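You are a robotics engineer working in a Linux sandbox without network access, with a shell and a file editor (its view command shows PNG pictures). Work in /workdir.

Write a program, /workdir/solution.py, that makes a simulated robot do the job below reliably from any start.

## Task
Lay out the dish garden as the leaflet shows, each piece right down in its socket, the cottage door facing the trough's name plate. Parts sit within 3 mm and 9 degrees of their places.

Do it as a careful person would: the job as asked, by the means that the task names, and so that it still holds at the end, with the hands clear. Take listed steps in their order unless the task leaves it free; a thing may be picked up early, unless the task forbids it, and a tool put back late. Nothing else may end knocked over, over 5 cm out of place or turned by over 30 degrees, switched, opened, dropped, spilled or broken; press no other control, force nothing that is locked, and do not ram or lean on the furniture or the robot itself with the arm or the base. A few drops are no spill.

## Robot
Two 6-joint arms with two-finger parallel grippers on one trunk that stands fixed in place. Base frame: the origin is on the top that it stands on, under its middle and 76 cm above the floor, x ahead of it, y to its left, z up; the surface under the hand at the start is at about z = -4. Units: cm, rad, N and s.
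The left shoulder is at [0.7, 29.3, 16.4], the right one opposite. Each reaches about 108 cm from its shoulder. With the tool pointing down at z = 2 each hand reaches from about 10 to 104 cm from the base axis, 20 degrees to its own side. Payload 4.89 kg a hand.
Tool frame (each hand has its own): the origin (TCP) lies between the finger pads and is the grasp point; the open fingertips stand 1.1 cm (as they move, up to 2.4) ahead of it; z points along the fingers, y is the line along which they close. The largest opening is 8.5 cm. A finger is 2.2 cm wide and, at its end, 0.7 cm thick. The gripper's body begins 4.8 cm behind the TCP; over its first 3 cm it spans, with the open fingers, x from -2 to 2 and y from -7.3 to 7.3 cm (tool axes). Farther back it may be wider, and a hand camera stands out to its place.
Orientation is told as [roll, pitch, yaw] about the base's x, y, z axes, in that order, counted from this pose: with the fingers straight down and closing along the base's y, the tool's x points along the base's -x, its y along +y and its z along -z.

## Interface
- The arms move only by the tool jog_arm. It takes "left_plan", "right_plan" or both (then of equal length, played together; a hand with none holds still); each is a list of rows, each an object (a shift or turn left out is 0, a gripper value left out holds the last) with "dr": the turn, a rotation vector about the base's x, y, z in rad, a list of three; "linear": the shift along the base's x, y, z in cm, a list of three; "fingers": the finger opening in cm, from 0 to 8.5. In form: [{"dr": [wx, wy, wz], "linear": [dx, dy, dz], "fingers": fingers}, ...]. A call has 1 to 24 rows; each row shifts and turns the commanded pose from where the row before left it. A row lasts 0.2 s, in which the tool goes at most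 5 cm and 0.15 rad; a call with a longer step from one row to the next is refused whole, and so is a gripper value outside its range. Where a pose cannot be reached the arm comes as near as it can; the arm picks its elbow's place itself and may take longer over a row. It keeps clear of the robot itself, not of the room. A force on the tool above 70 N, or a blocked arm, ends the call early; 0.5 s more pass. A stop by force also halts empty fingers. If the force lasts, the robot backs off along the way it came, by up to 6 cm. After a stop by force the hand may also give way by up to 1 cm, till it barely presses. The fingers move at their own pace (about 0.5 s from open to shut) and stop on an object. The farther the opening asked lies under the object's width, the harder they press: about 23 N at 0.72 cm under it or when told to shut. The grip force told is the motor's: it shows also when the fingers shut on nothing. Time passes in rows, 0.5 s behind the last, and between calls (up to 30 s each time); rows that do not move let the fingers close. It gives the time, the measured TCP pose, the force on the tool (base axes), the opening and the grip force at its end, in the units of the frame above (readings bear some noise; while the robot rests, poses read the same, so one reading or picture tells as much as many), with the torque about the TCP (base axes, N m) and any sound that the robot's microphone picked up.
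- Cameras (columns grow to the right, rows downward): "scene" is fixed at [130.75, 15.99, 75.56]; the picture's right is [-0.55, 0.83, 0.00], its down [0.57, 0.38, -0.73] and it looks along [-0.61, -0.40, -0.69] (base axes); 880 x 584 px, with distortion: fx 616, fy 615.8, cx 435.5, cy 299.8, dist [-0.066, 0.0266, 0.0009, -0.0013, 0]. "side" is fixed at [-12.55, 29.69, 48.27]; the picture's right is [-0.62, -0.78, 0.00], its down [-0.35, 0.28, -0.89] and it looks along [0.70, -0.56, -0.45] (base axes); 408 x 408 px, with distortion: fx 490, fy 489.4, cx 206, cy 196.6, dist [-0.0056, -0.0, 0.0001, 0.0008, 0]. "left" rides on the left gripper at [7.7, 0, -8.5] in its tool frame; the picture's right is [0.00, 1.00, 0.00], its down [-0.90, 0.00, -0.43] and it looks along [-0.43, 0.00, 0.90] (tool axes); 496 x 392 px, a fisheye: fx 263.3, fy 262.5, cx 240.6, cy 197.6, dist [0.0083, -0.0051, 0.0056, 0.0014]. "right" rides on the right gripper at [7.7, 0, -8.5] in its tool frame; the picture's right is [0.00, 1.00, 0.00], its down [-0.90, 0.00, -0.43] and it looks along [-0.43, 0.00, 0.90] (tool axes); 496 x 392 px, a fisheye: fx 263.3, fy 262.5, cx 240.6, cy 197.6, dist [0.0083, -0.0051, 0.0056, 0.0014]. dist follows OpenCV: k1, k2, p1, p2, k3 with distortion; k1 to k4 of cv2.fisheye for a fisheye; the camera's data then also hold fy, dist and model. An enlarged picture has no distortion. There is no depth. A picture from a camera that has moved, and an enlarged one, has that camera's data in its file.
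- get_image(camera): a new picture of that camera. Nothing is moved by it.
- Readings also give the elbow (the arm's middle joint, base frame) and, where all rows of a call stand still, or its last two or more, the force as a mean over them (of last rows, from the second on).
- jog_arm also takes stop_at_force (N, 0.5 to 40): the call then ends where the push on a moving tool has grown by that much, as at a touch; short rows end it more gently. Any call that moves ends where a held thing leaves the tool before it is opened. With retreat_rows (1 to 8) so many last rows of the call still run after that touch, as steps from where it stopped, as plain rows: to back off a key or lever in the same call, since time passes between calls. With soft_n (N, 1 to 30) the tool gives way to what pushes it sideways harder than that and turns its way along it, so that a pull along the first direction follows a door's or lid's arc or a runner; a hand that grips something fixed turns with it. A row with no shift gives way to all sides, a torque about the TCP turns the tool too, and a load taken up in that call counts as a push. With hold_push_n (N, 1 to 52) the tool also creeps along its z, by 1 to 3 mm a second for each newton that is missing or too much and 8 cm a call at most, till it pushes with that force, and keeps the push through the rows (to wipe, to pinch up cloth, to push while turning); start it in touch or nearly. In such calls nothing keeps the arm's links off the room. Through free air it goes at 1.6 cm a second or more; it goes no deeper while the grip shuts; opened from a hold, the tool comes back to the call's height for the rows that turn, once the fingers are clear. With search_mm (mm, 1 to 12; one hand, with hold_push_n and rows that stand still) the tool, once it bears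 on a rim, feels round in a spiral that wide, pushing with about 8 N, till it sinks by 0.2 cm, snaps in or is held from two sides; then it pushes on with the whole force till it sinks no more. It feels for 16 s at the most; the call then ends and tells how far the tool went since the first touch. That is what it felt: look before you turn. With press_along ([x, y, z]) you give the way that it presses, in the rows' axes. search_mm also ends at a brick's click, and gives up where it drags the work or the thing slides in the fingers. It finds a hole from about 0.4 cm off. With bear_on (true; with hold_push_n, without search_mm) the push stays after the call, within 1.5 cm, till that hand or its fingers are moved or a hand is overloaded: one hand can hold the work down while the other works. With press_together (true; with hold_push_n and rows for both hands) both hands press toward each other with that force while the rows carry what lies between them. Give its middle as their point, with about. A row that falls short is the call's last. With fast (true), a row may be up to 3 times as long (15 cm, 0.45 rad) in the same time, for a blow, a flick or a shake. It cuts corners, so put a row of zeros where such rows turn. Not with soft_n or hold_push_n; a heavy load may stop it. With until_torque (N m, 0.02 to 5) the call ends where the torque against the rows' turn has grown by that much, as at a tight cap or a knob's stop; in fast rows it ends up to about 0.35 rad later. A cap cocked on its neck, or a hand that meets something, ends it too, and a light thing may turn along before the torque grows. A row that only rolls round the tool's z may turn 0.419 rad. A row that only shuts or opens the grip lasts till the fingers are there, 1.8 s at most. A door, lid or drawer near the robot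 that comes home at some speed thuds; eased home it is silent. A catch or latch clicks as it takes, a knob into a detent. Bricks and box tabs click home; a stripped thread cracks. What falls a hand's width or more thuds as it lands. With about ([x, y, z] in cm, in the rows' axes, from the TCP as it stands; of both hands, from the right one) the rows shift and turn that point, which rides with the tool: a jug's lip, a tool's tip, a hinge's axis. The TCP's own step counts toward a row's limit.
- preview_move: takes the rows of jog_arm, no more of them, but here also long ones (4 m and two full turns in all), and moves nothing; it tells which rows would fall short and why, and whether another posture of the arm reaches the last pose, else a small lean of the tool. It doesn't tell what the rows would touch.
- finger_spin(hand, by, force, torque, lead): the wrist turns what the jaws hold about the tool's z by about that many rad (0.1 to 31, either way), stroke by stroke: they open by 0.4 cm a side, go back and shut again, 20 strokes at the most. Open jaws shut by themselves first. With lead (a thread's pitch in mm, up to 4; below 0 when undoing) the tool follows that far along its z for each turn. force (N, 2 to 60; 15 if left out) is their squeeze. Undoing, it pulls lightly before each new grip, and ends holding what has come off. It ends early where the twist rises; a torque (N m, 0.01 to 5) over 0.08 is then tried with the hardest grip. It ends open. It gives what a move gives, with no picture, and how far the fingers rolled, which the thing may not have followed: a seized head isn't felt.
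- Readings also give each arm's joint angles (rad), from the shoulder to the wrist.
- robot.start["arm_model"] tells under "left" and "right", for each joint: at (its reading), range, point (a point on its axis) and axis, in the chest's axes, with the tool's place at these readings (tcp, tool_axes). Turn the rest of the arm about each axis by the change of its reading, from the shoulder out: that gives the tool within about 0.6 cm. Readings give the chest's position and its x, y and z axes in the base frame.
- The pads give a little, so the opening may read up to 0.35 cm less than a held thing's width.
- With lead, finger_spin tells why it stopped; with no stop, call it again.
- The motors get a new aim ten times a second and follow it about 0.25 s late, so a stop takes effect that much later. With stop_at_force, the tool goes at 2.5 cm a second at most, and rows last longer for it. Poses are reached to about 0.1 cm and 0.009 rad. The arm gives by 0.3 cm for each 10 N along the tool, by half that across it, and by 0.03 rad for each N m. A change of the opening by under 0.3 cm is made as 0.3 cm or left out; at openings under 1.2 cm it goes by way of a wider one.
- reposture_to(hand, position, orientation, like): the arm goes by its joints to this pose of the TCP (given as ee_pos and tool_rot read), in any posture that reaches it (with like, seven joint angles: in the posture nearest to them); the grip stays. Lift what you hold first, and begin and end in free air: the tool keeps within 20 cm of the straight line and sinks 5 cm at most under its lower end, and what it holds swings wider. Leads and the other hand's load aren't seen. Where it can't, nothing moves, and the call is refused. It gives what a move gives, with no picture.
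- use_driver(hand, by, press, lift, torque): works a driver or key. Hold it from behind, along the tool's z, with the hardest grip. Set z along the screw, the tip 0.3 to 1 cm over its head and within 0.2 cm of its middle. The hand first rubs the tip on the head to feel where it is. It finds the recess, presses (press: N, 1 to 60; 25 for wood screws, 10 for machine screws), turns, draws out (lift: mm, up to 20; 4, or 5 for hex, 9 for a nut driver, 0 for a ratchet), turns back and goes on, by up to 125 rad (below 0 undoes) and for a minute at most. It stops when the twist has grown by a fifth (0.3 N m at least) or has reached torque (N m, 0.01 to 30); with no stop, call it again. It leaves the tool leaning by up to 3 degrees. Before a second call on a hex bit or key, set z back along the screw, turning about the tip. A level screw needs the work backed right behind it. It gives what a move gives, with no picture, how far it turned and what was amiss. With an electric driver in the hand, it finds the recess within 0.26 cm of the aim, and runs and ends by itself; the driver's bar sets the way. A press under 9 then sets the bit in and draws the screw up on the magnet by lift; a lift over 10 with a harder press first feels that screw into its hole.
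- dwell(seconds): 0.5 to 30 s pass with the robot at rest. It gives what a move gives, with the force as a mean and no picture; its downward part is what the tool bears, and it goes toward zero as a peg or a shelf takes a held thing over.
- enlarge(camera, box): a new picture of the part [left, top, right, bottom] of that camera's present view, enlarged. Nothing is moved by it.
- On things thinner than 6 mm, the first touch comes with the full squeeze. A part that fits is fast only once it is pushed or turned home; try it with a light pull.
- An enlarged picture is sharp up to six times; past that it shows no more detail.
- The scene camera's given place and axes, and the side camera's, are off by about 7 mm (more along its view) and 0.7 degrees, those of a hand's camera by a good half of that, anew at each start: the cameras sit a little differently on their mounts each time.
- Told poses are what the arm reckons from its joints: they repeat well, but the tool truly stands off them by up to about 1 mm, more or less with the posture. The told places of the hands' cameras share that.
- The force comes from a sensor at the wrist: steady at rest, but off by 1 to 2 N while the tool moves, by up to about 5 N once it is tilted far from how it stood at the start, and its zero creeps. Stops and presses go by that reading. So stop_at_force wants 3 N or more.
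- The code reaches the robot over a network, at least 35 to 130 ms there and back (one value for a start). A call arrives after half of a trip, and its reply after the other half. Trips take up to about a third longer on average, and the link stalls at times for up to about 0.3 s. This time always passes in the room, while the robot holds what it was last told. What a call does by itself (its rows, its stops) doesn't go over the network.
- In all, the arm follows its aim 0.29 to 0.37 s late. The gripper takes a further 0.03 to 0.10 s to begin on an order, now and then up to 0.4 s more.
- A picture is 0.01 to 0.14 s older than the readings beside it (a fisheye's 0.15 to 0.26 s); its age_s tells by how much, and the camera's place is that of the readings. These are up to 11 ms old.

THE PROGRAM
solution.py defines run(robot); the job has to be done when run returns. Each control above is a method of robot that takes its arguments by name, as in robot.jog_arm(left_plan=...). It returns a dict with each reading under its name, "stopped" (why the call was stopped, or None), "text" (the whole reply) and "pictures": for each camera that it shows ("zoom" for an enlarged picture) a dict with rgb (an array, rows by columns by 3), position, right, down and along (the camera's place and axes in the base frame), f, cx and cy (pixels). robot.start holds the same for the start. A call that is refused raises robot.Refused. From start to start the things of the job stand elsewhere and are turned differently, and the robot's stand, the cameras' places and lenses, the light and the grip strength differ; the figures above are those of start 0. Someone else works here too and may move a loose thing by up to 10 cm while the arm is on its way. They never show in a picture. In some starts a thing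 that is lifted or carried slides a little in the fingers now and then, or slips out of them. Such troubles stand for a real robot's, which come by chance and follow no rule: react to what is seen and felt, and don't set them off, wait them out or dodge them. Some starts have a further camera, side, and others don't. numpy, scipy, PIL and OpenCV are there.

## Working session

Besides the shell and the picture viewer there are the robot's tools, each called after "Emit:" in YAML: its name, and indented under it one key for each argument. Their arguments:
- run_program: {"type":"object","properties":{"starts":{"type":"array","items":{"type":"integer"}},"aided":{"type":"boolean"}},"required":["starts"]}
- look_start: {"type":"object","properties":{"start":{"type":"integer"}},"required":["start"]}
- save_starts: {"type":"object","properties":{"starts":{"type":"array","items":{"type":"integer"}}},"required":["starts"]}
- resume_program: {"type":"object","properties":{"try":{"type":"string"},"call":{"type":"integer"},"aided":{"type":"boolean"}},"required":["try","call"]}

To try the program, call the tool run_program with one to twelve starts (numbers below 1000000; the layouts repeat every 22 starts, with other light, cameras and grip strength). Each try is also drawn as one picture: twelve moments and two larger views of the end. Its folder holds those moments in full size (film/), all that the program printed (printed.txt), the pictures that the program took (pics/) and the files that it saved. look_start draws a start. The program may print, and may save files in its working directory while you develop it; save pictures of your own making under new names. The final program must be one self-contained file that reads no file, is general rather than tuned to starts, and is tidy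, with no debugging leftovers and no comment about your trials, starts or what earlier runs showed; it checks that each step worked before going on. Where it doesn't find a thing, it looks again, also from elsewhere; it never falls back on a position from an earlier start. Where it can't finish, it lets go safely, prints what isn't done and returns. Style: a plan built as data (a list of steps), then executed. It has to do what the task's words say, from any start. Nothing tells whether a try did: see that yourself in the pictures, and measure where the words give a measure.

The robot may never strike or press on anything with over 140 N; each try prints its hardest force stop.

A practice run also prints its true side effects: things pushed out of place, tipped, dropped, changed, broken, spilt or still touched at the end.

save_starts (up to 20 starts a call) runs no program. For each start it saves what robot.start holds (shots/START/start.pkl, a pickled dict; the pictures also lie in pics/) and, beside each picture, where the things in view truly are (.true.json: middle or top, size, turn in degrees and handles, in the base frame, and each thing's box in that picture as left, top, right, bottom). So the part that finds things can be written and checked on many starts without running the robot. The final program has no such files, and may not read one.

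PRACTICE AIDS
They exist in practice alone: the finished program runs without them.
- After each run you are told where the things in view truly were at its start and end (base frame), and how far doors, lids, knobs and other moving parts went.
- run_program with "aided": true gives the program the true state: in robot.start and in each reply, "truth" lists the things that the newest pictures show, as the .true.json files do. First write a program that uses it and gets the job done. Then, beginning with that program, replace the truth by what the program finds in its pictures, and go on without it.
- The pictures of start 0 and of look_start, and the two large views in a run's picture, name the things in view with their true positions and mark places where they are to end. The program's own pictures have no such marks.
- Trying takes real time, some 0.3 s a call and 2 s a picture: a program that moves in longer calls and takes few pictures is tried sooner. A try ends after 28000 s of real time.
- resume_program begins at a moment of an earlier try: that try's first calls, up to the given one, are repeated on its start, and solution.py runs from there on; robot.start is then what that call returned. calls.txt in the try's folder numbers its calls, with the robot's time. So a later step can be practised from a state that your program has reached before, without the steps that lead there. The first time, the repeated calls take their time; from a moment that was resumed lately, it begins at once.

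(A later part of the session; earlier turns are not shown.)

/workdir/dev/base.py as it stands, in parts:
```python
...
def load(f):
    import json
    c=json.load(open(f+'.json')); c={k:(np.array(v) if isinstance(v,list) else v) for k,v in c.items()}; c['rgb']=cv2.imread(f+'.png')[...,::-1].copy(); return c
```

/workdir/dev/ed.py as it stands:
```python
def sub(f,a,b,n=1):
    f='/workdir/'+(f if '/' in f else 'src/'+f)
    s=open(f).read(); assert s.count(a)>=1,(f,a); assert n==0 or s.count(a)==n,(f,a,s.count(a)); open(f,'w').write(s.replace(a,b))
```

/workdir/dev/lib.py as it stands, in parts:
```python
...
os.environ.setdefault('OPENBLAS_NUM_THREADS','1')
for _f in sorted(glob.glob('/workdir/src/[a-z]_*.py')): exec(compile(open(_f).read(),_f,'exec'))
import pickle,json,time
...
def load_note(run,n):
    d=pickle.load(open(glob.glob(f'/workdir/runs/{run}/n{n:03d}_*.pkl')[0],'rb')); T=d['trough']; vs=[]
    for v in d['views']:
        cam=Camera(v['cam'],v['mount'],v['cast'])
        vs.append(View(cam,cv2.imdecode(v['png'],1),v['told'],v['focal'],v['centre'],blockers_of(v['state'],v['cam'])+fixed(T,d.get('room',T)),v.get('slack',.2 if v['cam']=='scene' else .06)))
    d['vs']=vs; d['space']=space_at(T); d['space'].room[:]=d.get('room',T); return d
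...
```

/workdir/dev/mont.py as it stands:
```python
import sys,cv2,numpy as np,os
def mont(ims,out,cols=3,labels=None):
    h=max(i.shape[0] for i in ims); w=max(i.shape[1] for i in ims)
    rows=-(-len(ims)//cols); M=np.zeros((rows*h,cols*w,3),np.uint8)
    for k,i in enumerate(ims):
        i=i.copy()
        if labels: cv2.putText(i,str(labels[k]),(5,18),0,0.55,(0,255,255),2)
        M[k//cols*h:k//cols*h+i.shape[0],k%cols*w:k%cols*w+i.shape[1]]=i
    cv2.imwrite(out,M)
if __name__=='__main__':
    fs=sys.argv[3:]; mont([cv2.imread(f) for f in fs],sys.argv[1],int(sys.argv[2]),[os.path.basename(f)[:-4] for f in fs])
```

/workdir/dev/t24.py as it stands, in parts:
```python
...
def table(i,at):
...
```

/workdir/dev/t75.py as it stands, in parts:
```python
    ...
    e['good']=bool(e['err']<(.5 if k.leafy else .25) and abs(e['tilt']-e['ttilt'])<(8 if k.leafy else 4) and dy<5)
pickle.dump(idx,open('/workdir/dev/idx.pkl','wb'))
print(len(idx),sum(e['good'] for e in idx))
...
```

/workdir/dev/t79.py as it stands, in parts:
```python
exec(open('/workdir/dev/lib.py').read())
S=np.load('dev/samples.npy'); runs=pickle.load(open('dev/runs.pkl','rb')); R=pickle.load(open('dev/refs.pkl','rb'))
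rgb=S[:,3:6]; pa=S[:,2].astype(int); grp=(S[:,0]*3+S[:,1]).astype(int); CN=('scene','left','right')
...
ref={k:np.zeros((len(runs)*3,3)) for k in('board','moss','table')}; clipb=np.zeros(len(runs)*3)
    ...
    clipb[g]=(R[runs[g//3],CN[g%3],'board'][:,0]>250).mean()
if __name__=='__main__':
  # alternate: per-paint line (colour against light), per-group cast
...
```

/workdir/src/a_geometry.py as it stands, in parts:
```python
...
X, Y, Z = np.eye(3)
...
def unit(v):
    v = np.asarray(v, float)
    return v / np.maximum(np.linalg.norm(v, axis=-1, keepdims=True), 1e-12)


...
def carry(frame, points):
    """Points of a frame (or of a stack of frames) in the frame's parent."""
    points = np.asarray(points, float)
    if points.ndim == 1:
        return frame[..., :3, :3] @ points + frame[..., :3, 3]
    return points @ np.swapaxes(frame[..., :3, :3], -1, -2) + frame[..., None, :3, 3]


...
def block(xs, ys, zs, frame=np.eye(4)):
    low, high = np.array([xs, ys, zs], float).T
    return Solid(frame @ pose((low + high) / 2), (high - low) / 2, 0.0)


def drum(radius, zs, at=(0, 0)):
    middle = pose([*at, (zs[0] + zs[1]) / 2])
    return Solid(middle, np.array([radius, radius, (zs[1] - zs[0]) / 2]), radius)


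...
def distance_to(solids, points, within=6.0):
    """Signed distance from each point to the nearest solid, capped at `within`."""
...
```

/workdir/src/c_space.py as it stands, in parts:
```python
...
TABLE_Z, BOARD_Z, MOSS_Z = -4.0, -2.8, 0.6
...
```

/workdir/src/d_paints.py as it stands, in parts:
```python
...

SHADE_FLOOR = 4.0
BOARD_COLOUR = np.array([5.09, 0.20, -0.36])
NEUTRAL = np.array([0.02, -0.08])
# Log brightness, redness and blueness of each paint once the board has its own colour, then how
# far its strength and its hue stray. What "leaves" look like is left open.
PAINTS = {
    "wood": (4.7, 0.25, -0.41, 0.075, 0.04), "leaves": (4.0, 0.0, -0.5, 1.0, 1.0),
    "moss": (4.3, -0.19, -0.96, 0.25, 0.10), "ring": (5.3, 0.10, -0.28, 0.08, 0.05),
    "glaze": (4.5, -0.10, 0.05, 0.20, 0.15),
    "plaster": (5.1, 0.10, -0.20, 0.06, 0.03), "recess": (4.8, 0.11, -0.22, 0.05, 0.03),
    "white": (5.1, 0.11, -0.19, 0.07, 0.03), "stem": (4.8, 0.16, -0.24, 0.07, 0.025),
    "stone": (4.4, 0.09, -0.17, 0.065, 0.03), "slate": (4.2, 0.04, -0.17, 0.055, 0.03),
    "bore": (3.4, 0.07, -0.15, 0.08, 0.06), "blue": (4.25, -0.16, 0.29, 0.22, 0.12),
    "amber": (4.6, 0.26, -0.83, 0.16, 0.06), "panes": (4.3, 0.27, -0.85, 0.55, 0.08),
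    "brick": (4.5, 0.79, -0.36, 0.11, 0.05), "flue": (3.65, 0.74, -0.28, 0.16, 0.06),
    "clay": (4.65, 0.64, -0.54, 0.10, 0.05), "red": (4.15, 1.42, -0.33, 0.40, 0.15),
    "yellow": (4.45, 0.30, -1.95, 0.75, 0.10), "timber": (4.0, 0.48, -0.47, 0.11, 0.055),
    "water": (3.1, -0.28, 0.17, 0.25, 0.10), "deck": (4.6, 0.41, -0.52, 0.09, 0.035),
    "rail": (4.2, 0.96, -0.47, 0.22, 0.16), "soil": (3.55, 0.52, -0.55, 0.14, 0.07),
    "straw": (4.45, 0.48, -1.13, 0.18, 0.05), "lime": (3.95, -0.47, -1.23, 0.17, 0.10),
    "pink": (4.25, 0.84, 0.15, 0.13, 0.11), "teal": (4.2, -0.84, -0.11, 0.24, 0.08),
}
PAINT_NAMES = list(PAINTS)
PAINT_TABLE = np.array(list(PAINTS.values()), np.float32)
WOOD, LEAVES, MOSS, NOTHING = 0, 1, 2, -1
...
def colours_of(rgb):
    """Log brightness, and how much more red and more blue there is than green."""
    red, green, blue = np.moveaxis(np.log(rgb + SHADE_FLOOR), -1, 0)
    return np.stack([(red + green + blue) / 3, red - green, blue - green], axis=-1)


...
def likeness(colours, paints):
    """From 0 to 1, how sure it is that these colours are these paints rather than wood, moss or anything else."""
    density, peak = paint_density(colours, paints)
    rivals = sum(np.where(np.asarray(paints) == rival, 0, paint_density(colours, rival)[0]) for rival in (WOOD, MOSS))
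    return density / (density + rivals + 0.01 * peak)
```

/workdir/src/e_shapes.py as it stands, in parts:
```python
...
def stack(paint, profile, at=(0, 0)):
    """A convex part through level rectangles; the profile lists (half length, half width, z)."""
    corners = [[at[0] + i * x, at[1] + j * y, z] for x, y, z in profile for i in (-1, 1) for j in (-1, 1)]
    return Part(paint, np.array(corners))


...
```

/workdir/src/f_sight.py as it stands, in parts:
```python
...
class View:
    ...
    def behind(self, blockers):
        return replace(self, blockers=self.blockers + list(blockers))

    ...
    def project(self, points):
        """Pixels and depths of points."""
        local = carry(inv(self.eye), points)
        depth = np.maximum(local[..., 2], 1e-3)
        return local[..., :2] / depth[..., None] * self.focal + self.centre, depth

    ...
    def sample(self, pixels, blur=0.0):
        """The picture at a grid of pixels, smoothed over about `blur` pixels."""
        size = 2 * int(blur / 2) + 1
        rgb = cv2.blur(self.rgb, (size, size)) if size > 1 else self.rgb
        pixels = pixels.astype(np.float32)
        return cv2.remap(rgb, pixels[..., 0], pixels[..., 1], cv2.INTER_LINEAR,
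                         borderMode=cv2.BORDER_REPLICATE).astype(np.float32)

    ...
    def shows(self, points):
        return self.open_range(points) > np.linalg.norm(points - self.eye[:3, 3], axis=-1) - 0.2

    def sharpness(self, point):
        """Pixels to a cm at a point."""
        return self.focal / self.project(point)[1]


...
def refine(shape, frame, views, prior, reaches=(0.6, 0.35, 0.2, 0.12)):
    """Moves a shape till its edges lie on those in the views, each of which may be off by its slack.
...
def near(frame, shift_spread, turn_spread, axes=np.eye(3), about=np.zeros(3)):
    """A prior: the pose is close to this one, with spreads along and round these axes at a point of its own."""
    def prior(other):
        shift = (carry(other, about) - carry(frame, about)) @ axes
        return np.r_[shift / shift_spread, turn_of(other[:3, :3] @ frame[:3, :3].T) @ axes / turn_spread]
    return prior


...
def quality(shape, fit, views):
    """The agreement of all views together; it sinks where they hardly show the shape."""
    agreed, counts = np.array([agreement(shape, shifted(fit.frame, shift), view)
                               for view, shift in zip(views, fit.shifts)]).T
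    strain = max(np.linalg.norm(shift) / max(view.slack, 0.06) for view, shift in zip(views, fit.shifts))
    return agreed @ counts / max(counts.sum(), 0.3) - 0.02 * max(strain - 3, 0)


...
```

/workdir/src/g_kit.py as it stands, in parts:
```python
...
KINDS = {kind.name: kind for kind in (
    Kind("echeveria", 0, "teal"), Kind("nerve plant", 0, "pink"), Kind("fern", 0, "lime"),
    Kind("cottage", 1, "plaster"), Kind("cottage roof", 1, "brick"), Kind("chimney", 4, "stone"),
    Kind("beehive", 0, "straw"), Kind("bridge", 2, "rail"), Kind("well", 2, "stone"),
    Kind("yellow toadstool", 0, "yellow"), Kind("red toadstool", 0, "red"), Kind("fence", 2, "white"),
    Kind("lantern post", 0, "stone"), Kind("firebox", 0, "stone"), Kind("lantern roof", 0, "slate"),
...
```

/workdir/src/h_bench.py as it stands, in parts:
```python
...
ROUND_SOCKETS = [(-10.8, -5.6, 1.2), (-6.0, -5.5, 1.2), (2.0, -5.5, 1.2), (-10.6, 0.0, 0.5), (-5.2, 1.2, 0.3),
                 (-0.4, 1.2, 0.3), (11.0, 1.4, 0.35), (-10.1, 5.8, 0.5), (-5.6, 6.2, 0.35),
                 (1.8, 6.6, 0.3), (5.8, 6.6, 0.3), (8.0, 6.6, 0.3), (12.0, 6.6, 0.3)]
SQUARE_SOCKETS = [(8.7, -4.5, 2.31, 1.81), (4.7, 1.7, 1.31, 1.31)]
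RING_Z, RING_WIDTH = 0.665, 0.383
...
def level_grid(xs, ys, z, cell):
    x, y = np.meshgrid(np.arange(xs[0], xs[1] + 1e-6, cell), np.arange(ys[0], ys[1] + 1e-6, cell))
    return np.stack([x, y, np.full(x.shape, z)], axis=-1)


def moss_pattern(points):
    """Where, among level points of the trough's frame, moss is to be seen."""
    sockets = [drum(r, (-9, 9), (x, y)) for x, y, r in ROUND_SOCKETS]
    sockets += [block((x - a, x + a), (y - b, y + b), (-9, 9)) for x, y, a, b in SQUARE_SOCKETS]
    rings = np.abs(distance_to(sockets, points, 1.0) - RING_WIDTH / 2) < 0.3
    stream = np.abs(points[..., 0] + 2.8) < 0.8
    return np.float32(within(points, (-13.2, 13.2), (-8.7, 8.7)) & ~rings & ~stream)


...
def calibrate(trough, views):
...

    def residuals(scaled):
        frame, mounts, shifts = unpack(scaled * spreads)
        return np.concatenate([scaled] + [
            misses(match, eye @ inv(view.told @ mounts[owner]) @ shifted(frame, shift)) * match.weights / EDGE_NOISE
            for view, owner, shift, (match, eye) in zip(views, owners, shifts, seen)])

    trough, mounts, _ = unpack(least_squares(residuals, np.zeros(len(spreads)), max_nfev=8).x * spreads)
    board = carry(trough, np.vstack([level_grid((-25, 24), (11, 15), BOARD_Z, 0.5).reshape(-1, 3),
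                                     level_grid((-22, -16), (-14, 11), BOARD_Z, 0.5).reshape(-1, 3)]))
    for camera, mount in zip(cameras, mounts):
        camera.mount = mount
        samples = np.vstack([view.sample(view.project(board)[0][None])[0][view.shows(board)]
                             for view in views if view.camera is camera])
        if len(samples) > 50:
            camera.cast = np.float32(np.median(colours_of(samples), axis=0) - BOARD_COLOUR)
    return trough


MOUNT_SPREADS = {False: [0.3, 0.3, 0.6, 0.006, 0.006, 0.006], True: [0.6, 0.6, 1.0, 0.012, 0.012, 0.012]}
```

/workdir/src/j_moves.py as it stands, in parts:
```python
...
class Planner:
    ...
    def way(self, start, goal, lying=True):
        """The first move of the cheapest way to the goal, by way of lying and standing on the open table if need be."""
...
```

```bash
cd /workdir; cat > dev/t80.py <<'E'
__name__='x'
exec(open('/workdir/dev/t79.py').read())
M=lambda s:np.array([[1,s[0],s[1]],[0,1,0],[0,0,1]],np.float32)
def warp(c,s): return c+(c[...,:1]-4.5)*np.array([0,*s],np.float32)
T0=PAINT_TABLE.copy(); bgm=(pa==-1)
use=np.isin(grp,G)
def report(name,col,show=False):
    own=np.zeros(len(S)); m=pa>2; own[m]=likeness(col[m],pa[m])
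    pale=np.isin(pa,[PAINT_NAMES.index(n) for n in('plaster','white','stone','slate')])
    out=[]
    for sel in (pale,m&~pale):
        per=np.array([own[sel&(grp==g)].mean() for g in G if (sel&(grp==g)).sum()>100]); out.append(f'{per.mean():.3f} p10 {np.percentile(per,10):.2f} min {per.min():.2f}')
    b=np.flatnonzero(bgm&use)[::5]
    fp={n:likeness(col[b],PAINT_NAMES.index(n)).mean() for n in PAINT_NAMES[3:]}
    print(name,'| pale',out[0],'| rest',out[1],'| bg as',' '.join(f'{n} {fp[n]:.3f}' for n in('plaster','white','stone','slate','timber','deck','amber','clay','straw')))
    if show: print(' '.join(f'{n} {own[use&(pa==i)].mean():.2f}/{fp[n]:.2f}' for i,n in enumerate(PAINT_NAMES) if i>2 and (pa==i).any()))
def refit(col,spread_of=()):
    for p in range(len(PAINT_NAMES)):
        m=ok&(pa==(p if p else -1))
        if p in(1,2) or m.sum()<200: continue
        PAINT_TABLE[p,1:3]=np.median(col[m,1:],0)
if True:
    report('now',raw-(ref['board']-BOARD_COLOUR)[grp],True)
    refs={'moss':ref['moss']-[4.26,-.2,-1.02],'moss+table':(ref['moss']+ref['table']-[4.26,-.2,-1.02]-[4.91,.29,-.39])/2}
    for rn,c in refs.items():
        PAINT_TABLE[:]=T0; report(rn,raw-c[grp])
        for s in ((0,0),(.05,-.07),(.08,-.10),(.1,-.13)):
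            PAINT_TABLE[:]=T0; PAINT_TABLE[:,:3]=warp(T0[:,:3],s); col=warp(raw-c[grp],s); refit(col); report(f'{rn} {s}',col,s==(.08,-.1))
E
time python dev/t80.py 2>&1 | tail -40
```

```text
now | pale 0.826 p10 0.68 min 0.11 | rest 0.808 p10 0.69 min 0.53 | bg as plaster 0.022 white 0.023 stone 0.022 slate 0.013 timber 0.223 deck 0.324 amber 0.007 clay 0.014 straw 0.003
plaster 0.80/0.02 recess 0.81/0.02 white 0.88/0.02 stem 0.79/0.04 stone 0.84/0.02 slate 0.81/0.01 bore 0.85/0.02 blue 0.71/0.02 amber 0.81/0.01 panes 0.80/0.07 brick 0.85/0.00 flue 0.57/0.00 clay 0.86/0.01 red 0.85/0.01 yellow 0.86/0.02 timber 0.77/0.22 water 0.87/0.01 deck 0.59/0.32 rail 0.86/0.04 soil 0.76/0.20 straw 0.88/0.00 lime 0.89/0.00 pink 0.93/0.00 teal 0.92/0.00
moss | pale 0.834 p10 0.71 min 0.44 | rest 0.808 p10 0.69 min 0.49 | bg as plaster 0.023 white 0.025 stone 0.022 slate 0.014 timber 0.195 deck 0.295 amber 0.008 clay 0.007 straw 0.003
moss (0, 0) | pale 0.873 p10 0.78 min 0.38 | rest 0.814 p10 0.67 min 0.54 | bg as plaster 0.045 white 0.037 stone 0.027 slate 0.016 timber 0.140 deck 0.115 amber 0.008 clay 0.003 straw 0.004
moss (0.05, -0.07) | pale 0.887 p10 0.81 min 0.49 | rest 0.832 p10 0.69 min 0.60 | bg as plaster 0.030 white 0.026 stone 0.023 slate 0.013 timber 0.136 deck 0.119 amber 0.008 clay 0.003 straw 0.003
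moss (0.08, -0.1) | pale 0.884 p10 0.80 min 0.52 | rest 0.836 p10 0.70 min 0.61 | bg as plaster 0.029 white 0.026 stone 0.023 slate 0.010 timber 0.140 deck 0.136 amber 0.007 clay 0.002 straw 0.004
plaster 0.87/0.03 recess 0.91/0.02 white 0.91/0.03 stem 0.85/0.06 stone 0.89/0.02 slate 0.88/0.01 bore 0.87/0.01 blue 0.93/0.00 amber 0.84/0.01 panes 0.88/0.06 brick 0.87/0.00 flue 0.58/0.00 clay 0.86/0.00 red 0.86/0.01 yellow 0.86/0.02 timber 0.80/0.14 water 0.85/0.00 deck 0.56/0.14 rail 0.89/0.00 soil 0.79/0.19 straw 0.89/0.00 lime 0.91/0.00 pink 0.94/0.00 teal 0.95/0.00
moss (0.1, -0.13) | pale 0.875 p10 0.79 min 0.54 | rest 0.839 p10 0.72 min 0.61 | bg as plaster 0.032 white 0.030 stone 0.023 slate 0.009 timber 0.144 deck 0.158 amber 0.007 clay 0.002 straw 0.004
moss+table | pale 0.833 p10 0.69 min 0.45 | rest 0.810 p10 0.69 min 0.51 | bg as plaster 0.021 white 0.023 stone 0.022 slate 0.013 timber 0.216 deck 0.321 amber 0.007 clay 0.008 straw 0.003
moss+table (0, 0) | pale 0.875 p10 0.78 min 0.40 | rest 0.814 p10 0.67 min 0.57 | bg as plaster 0.045 white 0.035 stone 0.027 slate 0.017 timber 0.138 deck 0.119 amber 0.007 clay 0.003 straw 0.004
moss+table (0.05, -0.07) | pale 0.890 p10 0.81 min 0.50 | rest 0.833 p10 0.69 min 0.61 | bg as plaster 0.030 white 0.026 stone 0.023 slate 0.013 timber 0.134 deck 0.121 amber 0.007 clay 0.003 straw 0.003
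moss+table (0.08, -0.1) | pale 0.887 p10 0.81 min 0.52 | rest 0.837 p10 0.71 min 0.61 | bg as plaster 0.029 white 0.027 stone 0.023 slate 0.011 timber 0.139 deck 0.136 amber 0.006 clay 0.002 straw 0.004
plaster 0.87/0.03 recess 0.91/0.02 white 0.91/0.03 stem 0.85/0.06 stone 0.89/0.02 slate 0.88/0.01 bore 0.88/0.01 blue 0.93/0.00 amber 0.84/0.01 panes 0.88/0.05 brick 0.87/0.00 flue 0.58/0.00 clay 0.85/0.00 red 0.86/0.01 yellow 0.86/0.02 timber 0.80/0.14 water 0.85/0.00 deck 0.56/0.14 rail 0.89/0.00 soil 0.79/0.19 straw 0.89/0.00 lime 0.91/0.00 pink 0.94/0.00 teal 0.95/0.00
moss+table (0.1, -0.13) | pale 0.879 p10 0.80 min 0.54 | rest 0.840 p10 0.72 min 0.62 | bg as plaster 0.031 white 0.030 stone 0.023 slate 0.010 timber 0.145 deck 0.155 amber 0.006 clay 0.002 straw 0.004
real	0m5.104s
user	0m4.824s
sys	0m0.217s
```

```bash
cd /workdir; cat > dev/t81.py <<'E'
__name__='x'
src=open('/workdir/dev/t80.py').read().split('if True:')[0]; exec(src)
s=(.06,-.08); mo=np.array([4.26,-.2,-1.02]); c=ref['moss']-mo
PAINT_TABLE[:]=T0; PAINT_TABLE[:,:3]=warp(T0[:,:3],s); col=warp(raw-c[grp],s); refit(col); PAINT_TABLE[MOSS,:3]=warp(mo,s)
lit=np.vstack([warp(colours_of(R[runs[g//3],CN[g%3],k][::10])-c[g],s) for g in G for k in('board','table')])
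print('lit wood',np.median(lit,0),lit.std(0),'near',np.median(col[bgm],0))
def rep(n):
    report(n,col,True); print('   lit as',' '.join(f'{n} {likeness(lit,PAINT_NAMES.index(n)).mean():.3f}' for n in('plaster','white','stem','stone','slate','timber','deck','amber','ring')))
rep('new')
for p,n in enumerate(PAINT_NAMES):
    m=ok&(pa==(p if p else -1)); way=unit(PAINT_TABLE[p,1:3]-NEUTRAL); o=col[m,1:]-PAINT_TABLE[p,1:3]
    print(n,PAINT_TABLE[p],m.sum(),*( ['l %.2f'%np.median(col[m,0]),'sd70 %.3f %.3f'%tuple(np.percentile(np.abs(o@w),80)/1.28 for w in(way,way[::-1]*[-1,1]))] if m.sum()>50 and p!=1 else []))
PAINT_TABLE[0,1:3]=(np.median(lit,0)+np.median(col[bgm],0))[1:]/2; rep('wood mid')
pickle.dump(PAINT_TABLE,open('dev/table.pkl','wb'))
E
time python dev/t81.py 2>&1 | tail -40; grep -n '"glaze"\|"recess"\|"bore"\|"flue"' src/*.py | cut -c1-150
```

```text
lit wood [ 5.02  0.25 -0.41] [0.28 0.1  0.08] near [ 4.37  0.3  -0.43]
new | pale 0.887 p10 0.81 min 0.50 | rest 0.833 p10 0.70 min 0.60 | bg as plaster 0.030 white 0.026 stone 0.023 slate 0.012 timber 0.136 deck 0.123 amber 0.007 clay 0.003 straw 0.003
plaster 0.87/0.03 recess 0.92/0.02 white 0.91/0.03 stem 0.85/0.05 stone 0.89/0.02 slate 0.88/0.01 bore 0.87/0.01 blue 0.94/0.00 amber 0.83/0.01 panes 0.88/0.06 brick 0.87/0.00 flue 0.58/0.00 clay 0.86/0.00 red 0.86/0.01 yellow 0.86/0.02 timber 0.79/0.14 water 0.86/0.01 deck 0.54/0.12 rail 0.89/0.00 soil 0.78/0.18 straw 0.89/0.00 lime 0.90/0.00 pink 0.94/0.00 teal 0.95/0.00
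   lit as plaster 0.072 white 0.034 stem 0.111 stone 0.009 slate 0.004 timber 0.027 deck 0.059 amber 0.012 ring 0.250
wood [ 4.7   0.3  -0.43  0.08  0.04] 95455 l 4.37 sd70 0.058 0.044
leaves [ 4.   -0.03 -0.46  1.    1.  ] 25462
moss [ 4.26 -0.21 -1.    0.25  0.1 ] 0
ring [ 5.3   0.15 -0.34  0.08  0.05] 0
glaze [ 4.5  -0.1   0.05  0.2   0.15] 0
plaster [ 5.1   0.13 -0.26  0.06  0.03] 14281 l 4.83 sd70 0.056 0.022
recess [ 4.8   0.13 -0.24  0.05  0.03] 5699 l 4.53 sd70 0.040 0.019
white [ 5.1   0.14 -0.22  0.07  0.03] 9020 l 4.76 sd70 0.058 0.019
stem [ 4.8   0.16 -0.26  0.07  0.03] 2247 l 4.72 sd70 0.064 0.022
stone [ 4.4   0.08 -0.17  0.06  0.03] 21532 l 4.21 sd70 0.065 0.023
slate [ 4.2   0.04 -0.17  0.05  0.03] 10503 l 4.05 sd70 0.048 0.029
bore [ 3.4   0.   -0.06  0.08  0.06] 46
blue [ 4.25 -0.51  0.46  0.22  0.12] 1753 l 3.88 sd70 0.200 0.096
amber [ 4.6   0.25 -0.86  0.16  0.06] 1389 l 4.41 sd70 0.182 0.063
panes [ 4.3   0.28 -0.98  0.55  0.08] 1578 l 4.18 sd70 0.612 0.064
brick [ 4.5   0.8  -0.36  0.11  0.05] 10035 l 4.05 sd70 0.080 0.052
flue [ 3.65  0.73 -0.18  0.16  0.06] 1168 l 3.19 sd70 0.238 0.169
clay [ 4.65  0.65 -0.54  0.1   0.05] 1184 l 4.26 sd70 0.059 0.045
red [ 4.15  1.44 -0.28  0.4   0.15] 4138 l 3.84 sd70 0.317 0.125
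yellow [ 4.45  0.32 -2.02  0.75  0.1 ] 4089 l 4.08 sd70 0.787 0.109
timber [ 4.    0.41 -0.38  0.11  0.05] 7728 l 3.97 sd70 0.134 0.069
water [ 3.1  -0.43  0.3   0.25  0.1 ] 1113 l 2.99 sd70 0.381 0.097
deck [ 4.6   0.42 -0.55  0.09  0.04] 6229 l 3.99 sd70 0.128 0.057
rail [ 4.2   1.09 -0.41  0.22  0.16] 6854 l 3.79 sd70 0.179 0.132
soil [ 3.55  0.42 -0.47  0.14  0.07] 2770 l 3.39 sd70 0.133 0.110
straw [ 4.45  0.48 -1.11  0.18  0.05] 5907 l 4.15 sd70 0.157 0.043
lime [ 3.95 -0.56 -1.2   0.17  0.1 ] 5805 l 3.86 sd70 0.110 0.083
pink [4.25 0.84 0.23 0.13 0.11] 4974 l 4.38 sd70 0.050 0.071
teal [ 4.2  -0.92 -0.13  0.24  0.08] 4376 l 4.12 sd70 0.145 0.064
wood mid | pale 0.878 p10 0.79 min 0.50 | rest 0.839 p10 0.72 min 0.62 | bg as plaster 0.025 white 0.024 stone 0.022 slate 0.012 timber 0.158 deck 0.147 amber 0.006 clay 0.003 straw 0.003
plaster 0.85/0.03 recess 0.91/0.02 white 0.89/0.02 stem 0.83/0.05 stone 0.89/0.02 slate 0.88/0.01 bore 0.87/0.01 blue 0.94/0.00 amber 0.83/0.01 panes 0.86/0.05 brick 0.87/0.00 flue 0.58/0.00 clay 0.86/0.00 red 0.86/0.01 yellow 0.86/0.02 timber 0.81/0.16 water 0.86/0.01 deck 0.60/0.15 rail 0.89/0.01 soil 0.79/0.19 straw 0.89/0.00 lime 0.90/0.00 pink 0.94/0.00 teal 0.95/0.00
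   lit as plaster 0.054 white 0.026 stem 0.085 stone 0.008 slate 0.004 timber 0.030 deck 0.067 amber 0.009 ring 0.201
src/d_paints.py:11:    "glaze": (4.5, -0.10, 0.05, 0.20, 0.15),
src/d_paints.py:12:    "plaster": (5.1, 0.10, -0.20, 0.06, 0.03), "recess": (4.8, 0.11, -0.22, 0.05, 0.03),
src/d_paints.py:15:    "bore": (3.4, 0.07, -0.15, 0.08, 0.06), "blue": (4.25, -0.16, 0.29, 0.22, 0.12),
src/d_paints.py:17:    "brick": (4.5, 0.79, -0.36, 0.11, 0.05), "flue": (3.65, 0.74, -0.28, 0.16, 0.06),
src/g_kit.py:24:        stack("recess", [(1.46, 0.96, 4.1), (1.46, 0.96, 4.205)]),
src/g_kit.py:30:        stack("flue", [(0.55, 0.55, 2.75), (0.55, 0.55, 2.856), (0.55, 0, 3.306)], (-1.2, 0))],
src/g_kit.py:60:        lathe("bore", [(0.43, -0.005), (0.43, 0.1)], sides=16)],
src/g_kit.py:63:        lathe("bore", [(0.43, -0.005), (0.43, 0.1)], sides=16)],
real	0m1.803s
user	0m1.631s
sys	0m0.164s
```

```bash
cd /workdir; cat dev/ed.py; ls snap; sed -i "s#glob.glob('/workdir/src/\[a-z\]_\*.py')#glob.glob(os.environ.get('SRC','/workdir/src')+'/[a-z]_*.py')#" dev/lib.py; head -3 dev/lib.py
cat > /tmp/e.py <<'E'
exec(open('/workdir/dev/ed.py').read())
s=open('/workdir/src/d_paints.py').read()
a=s[s.index('SHADE_FLOOR = 4.0'):s.index('PAINT_NAMES =')]
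sub('d_paints.py',a,'''SHADE_FLOOR = 4.0
NEUTRAL = np.array([0.02, -0.08])
# Log brightness, redness and blueness of each paint once the moss has its own colour, then how
# far its strength and its hue stray. What "leaves" look like is left open.
PAINTS = {
    "wood": (4.7, 0.28, -0.42, 0.07, 0.045), "leaves": (4.0, 0.0, -0.5, 1.0, 1.0),
    "moss": (4.26, -0.21, -1.0, 0.25, 0.10), "ring": (5.3, 0.13, -0.32, 0.08, 0.05),
    "plaster": (5.1, 0.13, -0.25, 0.06, 0.03), "recess": (4.8, 0.13, -0.24, 0.05, 0.03),
    "white": (5.0, 0.14, -0.22, 0.07, 0.03), "stem": (4.8, 0.16, -0.26, 0.07, 0.025),
    "stone": (4.4, 0.08, -0.17, 0.07, 0.03), "slate": (4.2, 0.04, -0.17, 0.055, 0.03),
    "bore": (3.4, 0.0, -0.06, 0.08, 0.06), "blue": (4.1, -0.38, 0.39, 0.25, 0.12),
    "amber": (4.6, 0.25, -0.86, 0.17, 0.06), "panes": (4.3, 0.28, -0.95, 0.55, 0.08),
    "brick": (4.3, 0.80, -0.36, 0.10, 0.05), "flue": (3.5, 0.72, -0.20, 0.18, 0.09),
    "clay": (4.5, 0.65, -0.54, 0.09, 0.05), "red": (4.1, 1.44, -0.28, 0.38, 0.15),
    "yellow": (4.3, 0.32, -2.0, 0.75, 0.10), "timber": (4.0, 0.43, -0.40, 0.11, 0.055),
    "water": (3.1, -0.40, 0.30, 0.28, 0.10), "deck": (4.4, 0.42, -0.54, 0.10, 0.04),
    "rail": (4.0, 1.05, -0.42, 0.22, 0.15), "soil": (3.5, 0.44, -0.47, 0.14, 0.08),
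    "straw": (4.3, 0.48, -1.11, 0.18, 0.05), "lime": (3.9, -0.54, -1.19, 0.16, 0.10),
    "pink": (4.3, 0.84, 0.21, 0.11, 0.10), "teal": (4.2, -0.90, -0.12, 0.22, 0.08),
}
''')
sub('d_paints.py','''    """Log brightness, and how much more red and more blue there is than green."""
    red, green, blue = np.moveaxis(np.log(rgb + SHADE_FLOOR), -1, 0)
    return np.stack([(red + green + blue) / 3, red - green, blue - green], axis=-1)
''','''    """Log brightness, and how much more red and more blue there is than green, less the warmth that shade brings."""
    red, green, blue = np.moveaxis(np.log(rgb + SHADE_FLOOR), -1, 0)
    light = (red + green + blue) / 3
    shade = 4.5 - light
    return np.stack([light, red - green - 0.06 * shade, blue - green + 0.08 * shade], axis=-1)
''')
s=open('/workdir/src/h_bench.py').read()
a=s[s.index('    board = carry(trough, np.vstack('):s.index('    return trough\n\n\nMOUNT')]
sub('h_bench.py',a,'''    moss = level_grid((-12, 12), (-8, 8), MOSS_Z, 0.5).reshape(-1, 3)
    moss = carry(trough, moss[moss_pattern(moss, 0.7) > 0])
    for camera, mount in zip(cameras, mounts):
        camera.mount = mount
        samples = np.vstack([view.sample(view.project(moss)[0][None], 0.3 * view.sharpness(moss[0]))[0, view.shows(moss)]
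                             for view in views if view.camera is camera])
        if len(samples) > 50:
            camera.cast = np.float32(np.median(colours_of(samples), axis=0) - PAINTS["moss"][:3])
''')
sub('h_bench.py','''def moss_pattern(points):
    """Where, among level points of the trough's frame, moss is to be seen."""
    sockets = [drum(r, (-9, 9), (x, y)) for x, y, r in ROUND_SOCKETS]
    sockets += [block((x - a, x + a), (y - b, y + b), (-9, 9)) for x, y, a, b in SQUARE_SOCKETS]
    rings = np.abs(distance_to(sockets, points, 1.0) - RING_WIDTH / 2) < 0.3
    stream = np.abs(points[..., 0] + 2.8) < 0.8
''','''def moss_pattern(points, margin=0.0):
    """Where, among level points of the trough's frame, moss is to be seen, a margin away from rings and stream."""
    sockets = [drum(r, (-9, 9), (x, y)) for x, y, r in ROUND_SOCKETS]
    sockets += [block((x - a, x + a), (y - b, y + b), (-9, 9)) for x, y, a, b in SQUARE_SOCKETS]
    rings = np.abs(distance_to(sockets, points, 2.0) - RING_WIDTH / 2) < 0.3 + margin
    stream = np.abs(points[..., 0] + 2.8) < 0.8 + margin
''')
E
python /tmp/e.py; grep -n "def distance_to" -A22 src/*.py | cut -c1-160
```

```text
def sub(f,a,b,n=1):
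    f='/workdir/'+(f if '/' in f else 'src/'+f)
    s=open(f).read(); assert s.count(a)>=1,(f,a); assert n==0 or s.count(a)==n,(f,a,s.count(a)); open(f,'w').write(s.replace(a,b))
old_m_job.py
src_01
src_02
src_03
src_04
src_05
src_06
src_07
src_08
src_09
import glob,os,sys
os.environ.setdefault('OPENBLAS_NUM_THREADS','1')
for _f in sorted(glob.glob(os.environ.get('SRC','/workdir/src')+'/[a-z]_*.py')): exec(compile(open(_f).read(),_f,'exec'))
src/a_geometry.py:131:def distance_to(solids, points, within=6.0):
src/a_geometry.py-132-    """Signed distance from each point to the nearest solid, capped at `within`."""
src/a_geometry.py-133-    flat = points.reshape(-1, 3).astype(np.float32)
src/a_geometry.py-134-    best = np.full(len(flat), within, np.float32)
src/a_geometry.py-135-    for frame, half, rounding in solids:
src/a_geometry.py-136-        extent = np.abs(frame[:3, :3]) @ half + within
src/a_geometry.py-137-        near = np.flatnonzero(np.abs(flat[:, 2] - frame[2, 3]) < extent[2])
src/a_geometry.py-138-        for axis in (1, 0):
src/a_geometry.py-139-            near = near[np.abs(flat[near, axis] - frame[axis, 3]) < extent[axis]]
src/a_geometry.py-140-        if len(near):
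src/a_geometry.py-141-            x, y, z = (np.abs((flat[near] - frame[:3, 3]) @ frame[:3, :3]) - half).T
src/a_geometry.py-142-            side = corner_distance(x + rounding, y + rounding) - rounding
src/a_geometry.py-143-            best[near] = np.minimum(best[near], corner_distance(side, z))
src/a_geometry.py-144-    return best.reshape(points.shape[:-1])
src/a_geometry.py-145-
src/a_geometry.py-146-
src/a_geometry.py-147-def corner_distance(a, b):
src/a_geometry.py-148-    return np.hypot(np.maximum(a, 0), np.maximum(b, 0)) + np.minimum(np.maximum(a, b), 0)
```

```bash
cd /workdir; cat > dev/t82.py <<'E'
exec(open('/workdir/dev/lib.py').read())
idx=pickle.load(open('dev/idx.pkl','rb')); R=pickle.load(open('dev/refs.pkl','rb')); new='BOARD_COLOUR' not in globals()
def noted(e):
    d=load_note(e['run'],e['n']); fr=d['frame']
    oth=[(KINDS[k].shape,f) for k,f,_ in d['pieces'] if f is not None and not(k==e['kind'] and np.linalg.norm(f[:3,3]-fr[:3,3])<4)]
    for v in d['vs']:
        if new: v.camera.cast=np.float32(np.median(colours_of(R[e['run'],v.camera.name,'moss']),0)-PAINTS['moss'][:3])
    d['vs']=[v.behind(oth) for v in d['vs']]; return d
if __name__=='__main__':
  out=[]
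  for i,e in enumerate(idx):
    if not(e['tag']=='study' or not e['good'] or i%3==0 or e['run'].endswith('96')): continue
    d=noted(e); sh=KINDS[e['kind']].shape; vs=[replace(v,wary=e['tag']=='study') for v in d['vs']]
    fit=refine(sh,d['frame'],vs,near(d['frame'],.1,.03,about=sh.middle),(.3,.15)); out.append(dict(e,q2=quality(sh,fit,vs)))
  pickle.dump(out,open(f'dev/rep_{"new" if new else "old"}.pkl','wb'))
E
(SRC=/workdir/snap/src_09 timeout 560 python dev/t82.py > /tmp/o1 2>&1 &  time timeout 560 python dev/t82.py; wait); cat /tmp/o1
cat > dev/t83.py <<'E'
import pickle,numpy as np
np.set_printoptions(precision=2,suppress=True,linewidth=160)
A,B=(pickle.load(open(f'/workdir/dev/rep_{n}.pkl','rb')) for n in('old','new'))
def show(name,f):
    k=[i for i,e in enumerate(A) if f(e)]
    if k: print(f'{name:28s} n{len(k):4d}',*[np.percentile([X[i]['q2'] for i in k],(0,5,25,50,75,95,100)) for X in(A,B)])
for t in('study','confirm','sight','check'): show(t+' good',lambda e:e['good'] and e['tag']==t)
show('s96 good',lambda e:e['good'] and e['run'].endswith('96'))
show('false place',lambda e:e['err']>3 and e['tag']=='study')
for k in sorted({e['kind'] for e in A}): show(k,lambda e:e['good'] and e['kind']==k)
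for k in sorted({e['kind'] for e in A}): show('false '+k,lambda e:e['err']>3 and e['tag']=='study' and e['kind']==k)
E
python dev/t83.py
```

```text
study good                   n 365 [0.42 0.6  0.72 0.79 0.83 0.9  0.94] [0.56 0.67 0.78 0.83 0.87 0.91 0.95]
confirm good                 n 264 [0.36 0.56 0.76 0.84 0.88 0.94 0.96] [0.36 0.68 0.82 0.86 0.9  0.94 0.96]
sight good                   n 226 [0.25 0.51 0.66 0.76 0.84 0.91 0.94] [0.37 0.59 0.73 0.8  0.86 0.92 0.94]
check good                   n 235 [0.53 0.66 0.74 0.8  0.86 0.91 0.94] [0.65 0.71 0.77 0.83 0.87 0.93 0.95]
s96 good                     n  17 [0.42 0.5  0.59 0.73 0.85 0.91 0.91] [0.56 0.65 0.75 0.82 0.85 0.9  0.93]
false place                  n  45 [0.05 0.08 0.22 0.31 0.41 0.58 0.69] [0.05 0.08 0.16 0.32 0.42 0.59 0.62]
beehive                      n  58 [0.58 0.73 0.84 0.89 0.92 0.95 0.96] [0.63 0.8  0.86 0.9  0.92 0.95 0.96]
bridge                       n  84 [0.42 0.51 0.67 0.76 0.8  0.85 0.86] [0.43 0.48 0.74 0.81 0.85 0.88 0.9 ]
chimney                      n  56 [0.25 0.6  0.68 0.74 0.79 0.9  0.92] [0.37 0.68 0.74 0.78 0.84 0.91 0.93]
cottage                      n  62 [0.42 0.61 0.7  0.79 0.85 0.9  0.92] [0.56 0.66 0.8  0.86 0.91 0.94 0.95]
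cottage roof                 n  92 [0.51 0.56 0.76 0.83 0.84 0.91 0.96] [0.65 0.69 0.8  0.87 0.89 0.92 0.96]
echeveria                    n  57 [0.55 0.69 0.82 0.86 0.89 0.92 0.95] [0.68 0.73 0.85 0.87 0.9  0.93 0.95]
fence                        n 102 [0.39 0.53 0.65 0.78 0.86 0.91 0.95] [0.49 0.62 0.73 0.82 0.88 0.93 0.95]
fern                         n  86 [0.46 0.62 0.76 0.82 0.85 0.89 0.9 ] [0.53 0.67 0.76 0.81 0.85 0.89 0.9 ]
firebox                      n  94 [0.39 0.64 0.74 0.77 0.84 0.87 0.89] [0.62 0.74 0.8  0.85 0.87 0.89 0.91]
lantern post                 n  72 [0.47 0.6  0.73 0.82 0.87 0.92 0.94] [0.58 0.65 0.79 0.85 0.9  0.93 0.94]
lantern roof                 n  66 [0.38 0.48 0.66 0.72 0.79 0.85 0.88] [0.49 0.64 0.74 0.8  0.85 0.89 0.92]
nerve plant                  n 106 [0.36 0.69 0.78 0.85 0.9  0.93 0.96] [0.36 0.7  0.78 0.86 0.9  0.92 0.95]
red toadstool                n  47 [0.47 0.59 0.72 0.82 0.85 0.88 0.9 ] [0.48 0.62 0.75 0.82 0.85 0.88 0.9 ]
well                         n  59 [0.57 0.62 0.71 0.75 0.77 0.83 0.85] [0.59 0.69 0.76 0.78 0.81 0.86 0.87]
yellow toadstool             n  49 [0.57 0.61 0.76 0.8  0.84 0.87 0.89] [0.62 0.67 0.78 0.82 0.85 0.88 0.88]
false chimney                n   9 [0.16 0.2  0.26 0.46 0.58 0.67 0.69] [0.16 0.2  0.27 0.45 0.6  0.62 0.62]
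false cottage                n   3 [0.05 0.05 0.06 0.07 0.08 0.08 0.08] [0.09 0.09 0.09 0.1  0.13 0.15 0.15]
false echeveria              n   1 [0.34 0.34 0.34 0.34 0.34 0.34 0.34] [0.34 0.34 0.34 0.34 0.34 0.34 0.34]
false fence                  n   6 [0.18 0.19 0.23 0.25 0.43 0.55 0.57] [0.23 0.25 0.31 0.33 0.5  0.55 0.56]
false fern                   n   5 [0.3  0.3  0.33 0.35 0.38 0.39 0.39] [0.23 0.24 0.25 0.31 0.36 0.41 0.42]
false firebox                n  10 [0.2  0.22 0.29 0.34 0.37 0.49 0.52] [0.16 0.22 0.31 0.37 0.4  0.51 0.51]
false lantern post           n   4 [0.08 0.12 0.25 0.37 0.45 0.47 0.48] [0.08 0.11 0.24 0.36 0.44 0.46 0.47]
false lantern roof           n   2 [0.08 0.08 0.09 0.1  0.12 0.12 0.13] [0.13 0.13 0.13 0.13 0.13 0.13 0.13]
false well                   n   5 [0.11 0.12 0.13 0.31 0.4  0.41 0.41] [0.05 0.05 0.05 0.12 0.13 0.32 0.36]
real	1m52.228s
user	3m33.365s
sys	0m4.941s
```

```bash
cd /workdir; python - <<'E'
import pickle,subprocess
B=pickle.load(open('dev/rep_new.pkl','rb'))
for e in B:
    if e['err']>3 and e['tag']=='study' and e['q2']>.44:
        l=[l for l in open(f"runs/{e['run']}/out.txt") if l.split()[0]==str(e['n'])][0]
        print(e['run'],round(e['q2'],2),l[:150].rstrip())
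E
grep -h "found" runs/025_*/out.txt | python -c "
import sys,re,numpy as np
for l in sys.stdin:
    m=re.search(r'found (.*?) q ([\d.]+) foot \[(.*?)\].*TRUE err \[(.*?)\]',l)
    if m and np.linalg.norm(np.array(m[4].split(),float))>3: print(m[1],m[2],m[3])
" | head -50
```

```text
018_start5 0.51  23 t125 c57 study firebox q 0.22 foot [13.15  8.68 -2.01] tilt 48.9 yaw 127  | TRUE err [17.59 -9.13  1.68] tilt 90 yaw 0.0 foot -4.2
020_start57 0.47  22 t97 c51 study lantern post q 0.19 foot [13.7   9.59 -2.2 ] tilt 66.3 yaw -78  | TRUE err [51.51 29.22  0.47] tilt 0 yaw 50.0 foot -4.0
024_start70 0.6  27 t229 c90 study chimney q 0.24 foot [-13.6   -9.03  -0.16] tilt 88.7 yaw 179  | TRUE err [5.75 3.46 0.98] tilt 0 yaw 75.0 foot -2.8
025_start107 0.62  21 t139 c46 study chimney q 0.48 foot [14.07  6.1  -0.52] tilt 117.5 yaw -87  | TRUE err [40.56 18.12 -0.21] tilt 0 yaw 163.0 foot -2.8
025_start107 0.62  23 t153 c51 study chimney q 0.42 foot [13.97 -9.25 -1.23] tilt 90.0 yaw -175  | TRUE err [40.56  2.97 -0.13] tilt 0 yaw 163.0 foot -2.8
025_start94 0.45  21 t140 c46 study chimney q 0.33 foot [-58.2  -26.38  -2.79] tilt 88.5 yaw 5  | TRUE err [-36.69 -26.31  -1.65] tilt 0 yaw 57.0 foot -2.8
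025_start94 0.53  23 t154 c49 study chimney q 0.46 foot [-57.71 -28.95  -0.13] tilt 168.4 yaw -2  | TRUE err [-36.69 -27.28  -0.7 ] tilt 0 yaw 57.0 foot -2.8
lantern post 0.47 14.87  7.11  1.33
lantern post 0.61  24.92 -35.3   -2.24
nerve plant 0.39 28.34 -0.34 -1.16
well 0.47 -34.54 -14.42  -0.92
chimney 0.58 14.31  6.09 -1.01
chimney 0.56 14.25 -9.01 -1.04
well 0.31  10.78 -16.35   0.65
well 0.45  13.18 -33.85  -1.2 
fence 0.40 -57.53 -32.01  -2.99
firebox 0.50 14.08  2.68  0.03
firebox 0.29 13.36 -8.66 -0.67
firebox 0.67  8.03 10.43  0.62
chimney 0.58 -57.78 -23.75  -2.94
chimney 0.42 -58.29 -29.52  -4.  
nerve plant 0.50 27.69 13.07 -0.87
fence 0.44 -28.26 -14.03  -0.15
well 0.40 -34.9  -15.9   -0.91
firebox 0.34 -26.01  13.18  -2.8 
chimney 0.27 -10.28  -0.18   0.71
lantern roof 0.29 -16.42  -7.99   0.59
fence 0.51 -29.95 -14.63  -2.3 
chimney 0.34 -32.24 -10.55  -1.9 
fence 0.38 -24.11 -14.42  -2.59
well 0.27 -30.18 -10.89   2.53
firebox 0.32 6.64 6.8  1.94
lantern roof 0.29 -29.67  14.43   1.68
cottage 0.60 -35.99  40.75   0.19
firebox 0.57 -28.99  42.73  -2.83
cottage 0.57 -33.63  43.49  -4.  
cottage 0.56 19.91 40.3   0.09
firebox 0.55  9.05 42.63 -2.73
cottage 0.61 11.14 43.67 -2.83
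fern 0.34 25.98  3.71 -1.42
cottage 0.62 24.45 43.69 -3.99
cottage 0.60 13.46 41.31  0.89
cottage 0.57 27.25 39.91  0.45
cottage 0.60 32.82 43.58 -3.99
cottage 0.59 29.43 40.29 -0.58
cottage 0.58 18.35 43.7  -4.  
cottage 0.62 30.26 36.89  0.36
cottage 0.58 30.28 33.62  0.37
cottage 0.56 30.28 30.06  0.34
fence 0.67 14.06 -4.41 -2.42
cottage 0.61 -5.84 42.21  0.2 
cottage 0.58 -2.42 42.64  0.45
cottage 0.61  6.15 43.16  0.82
cottage 0.56  1.56 42.24  0.99
cottage 0.60 -18.51  43.46  -4.  
cottage 0.59 -15.16  43.66  -4.  Traceback (most recent call last):
  File "<stdin>", line 5, in <module>
IndexError: list index out of range
```

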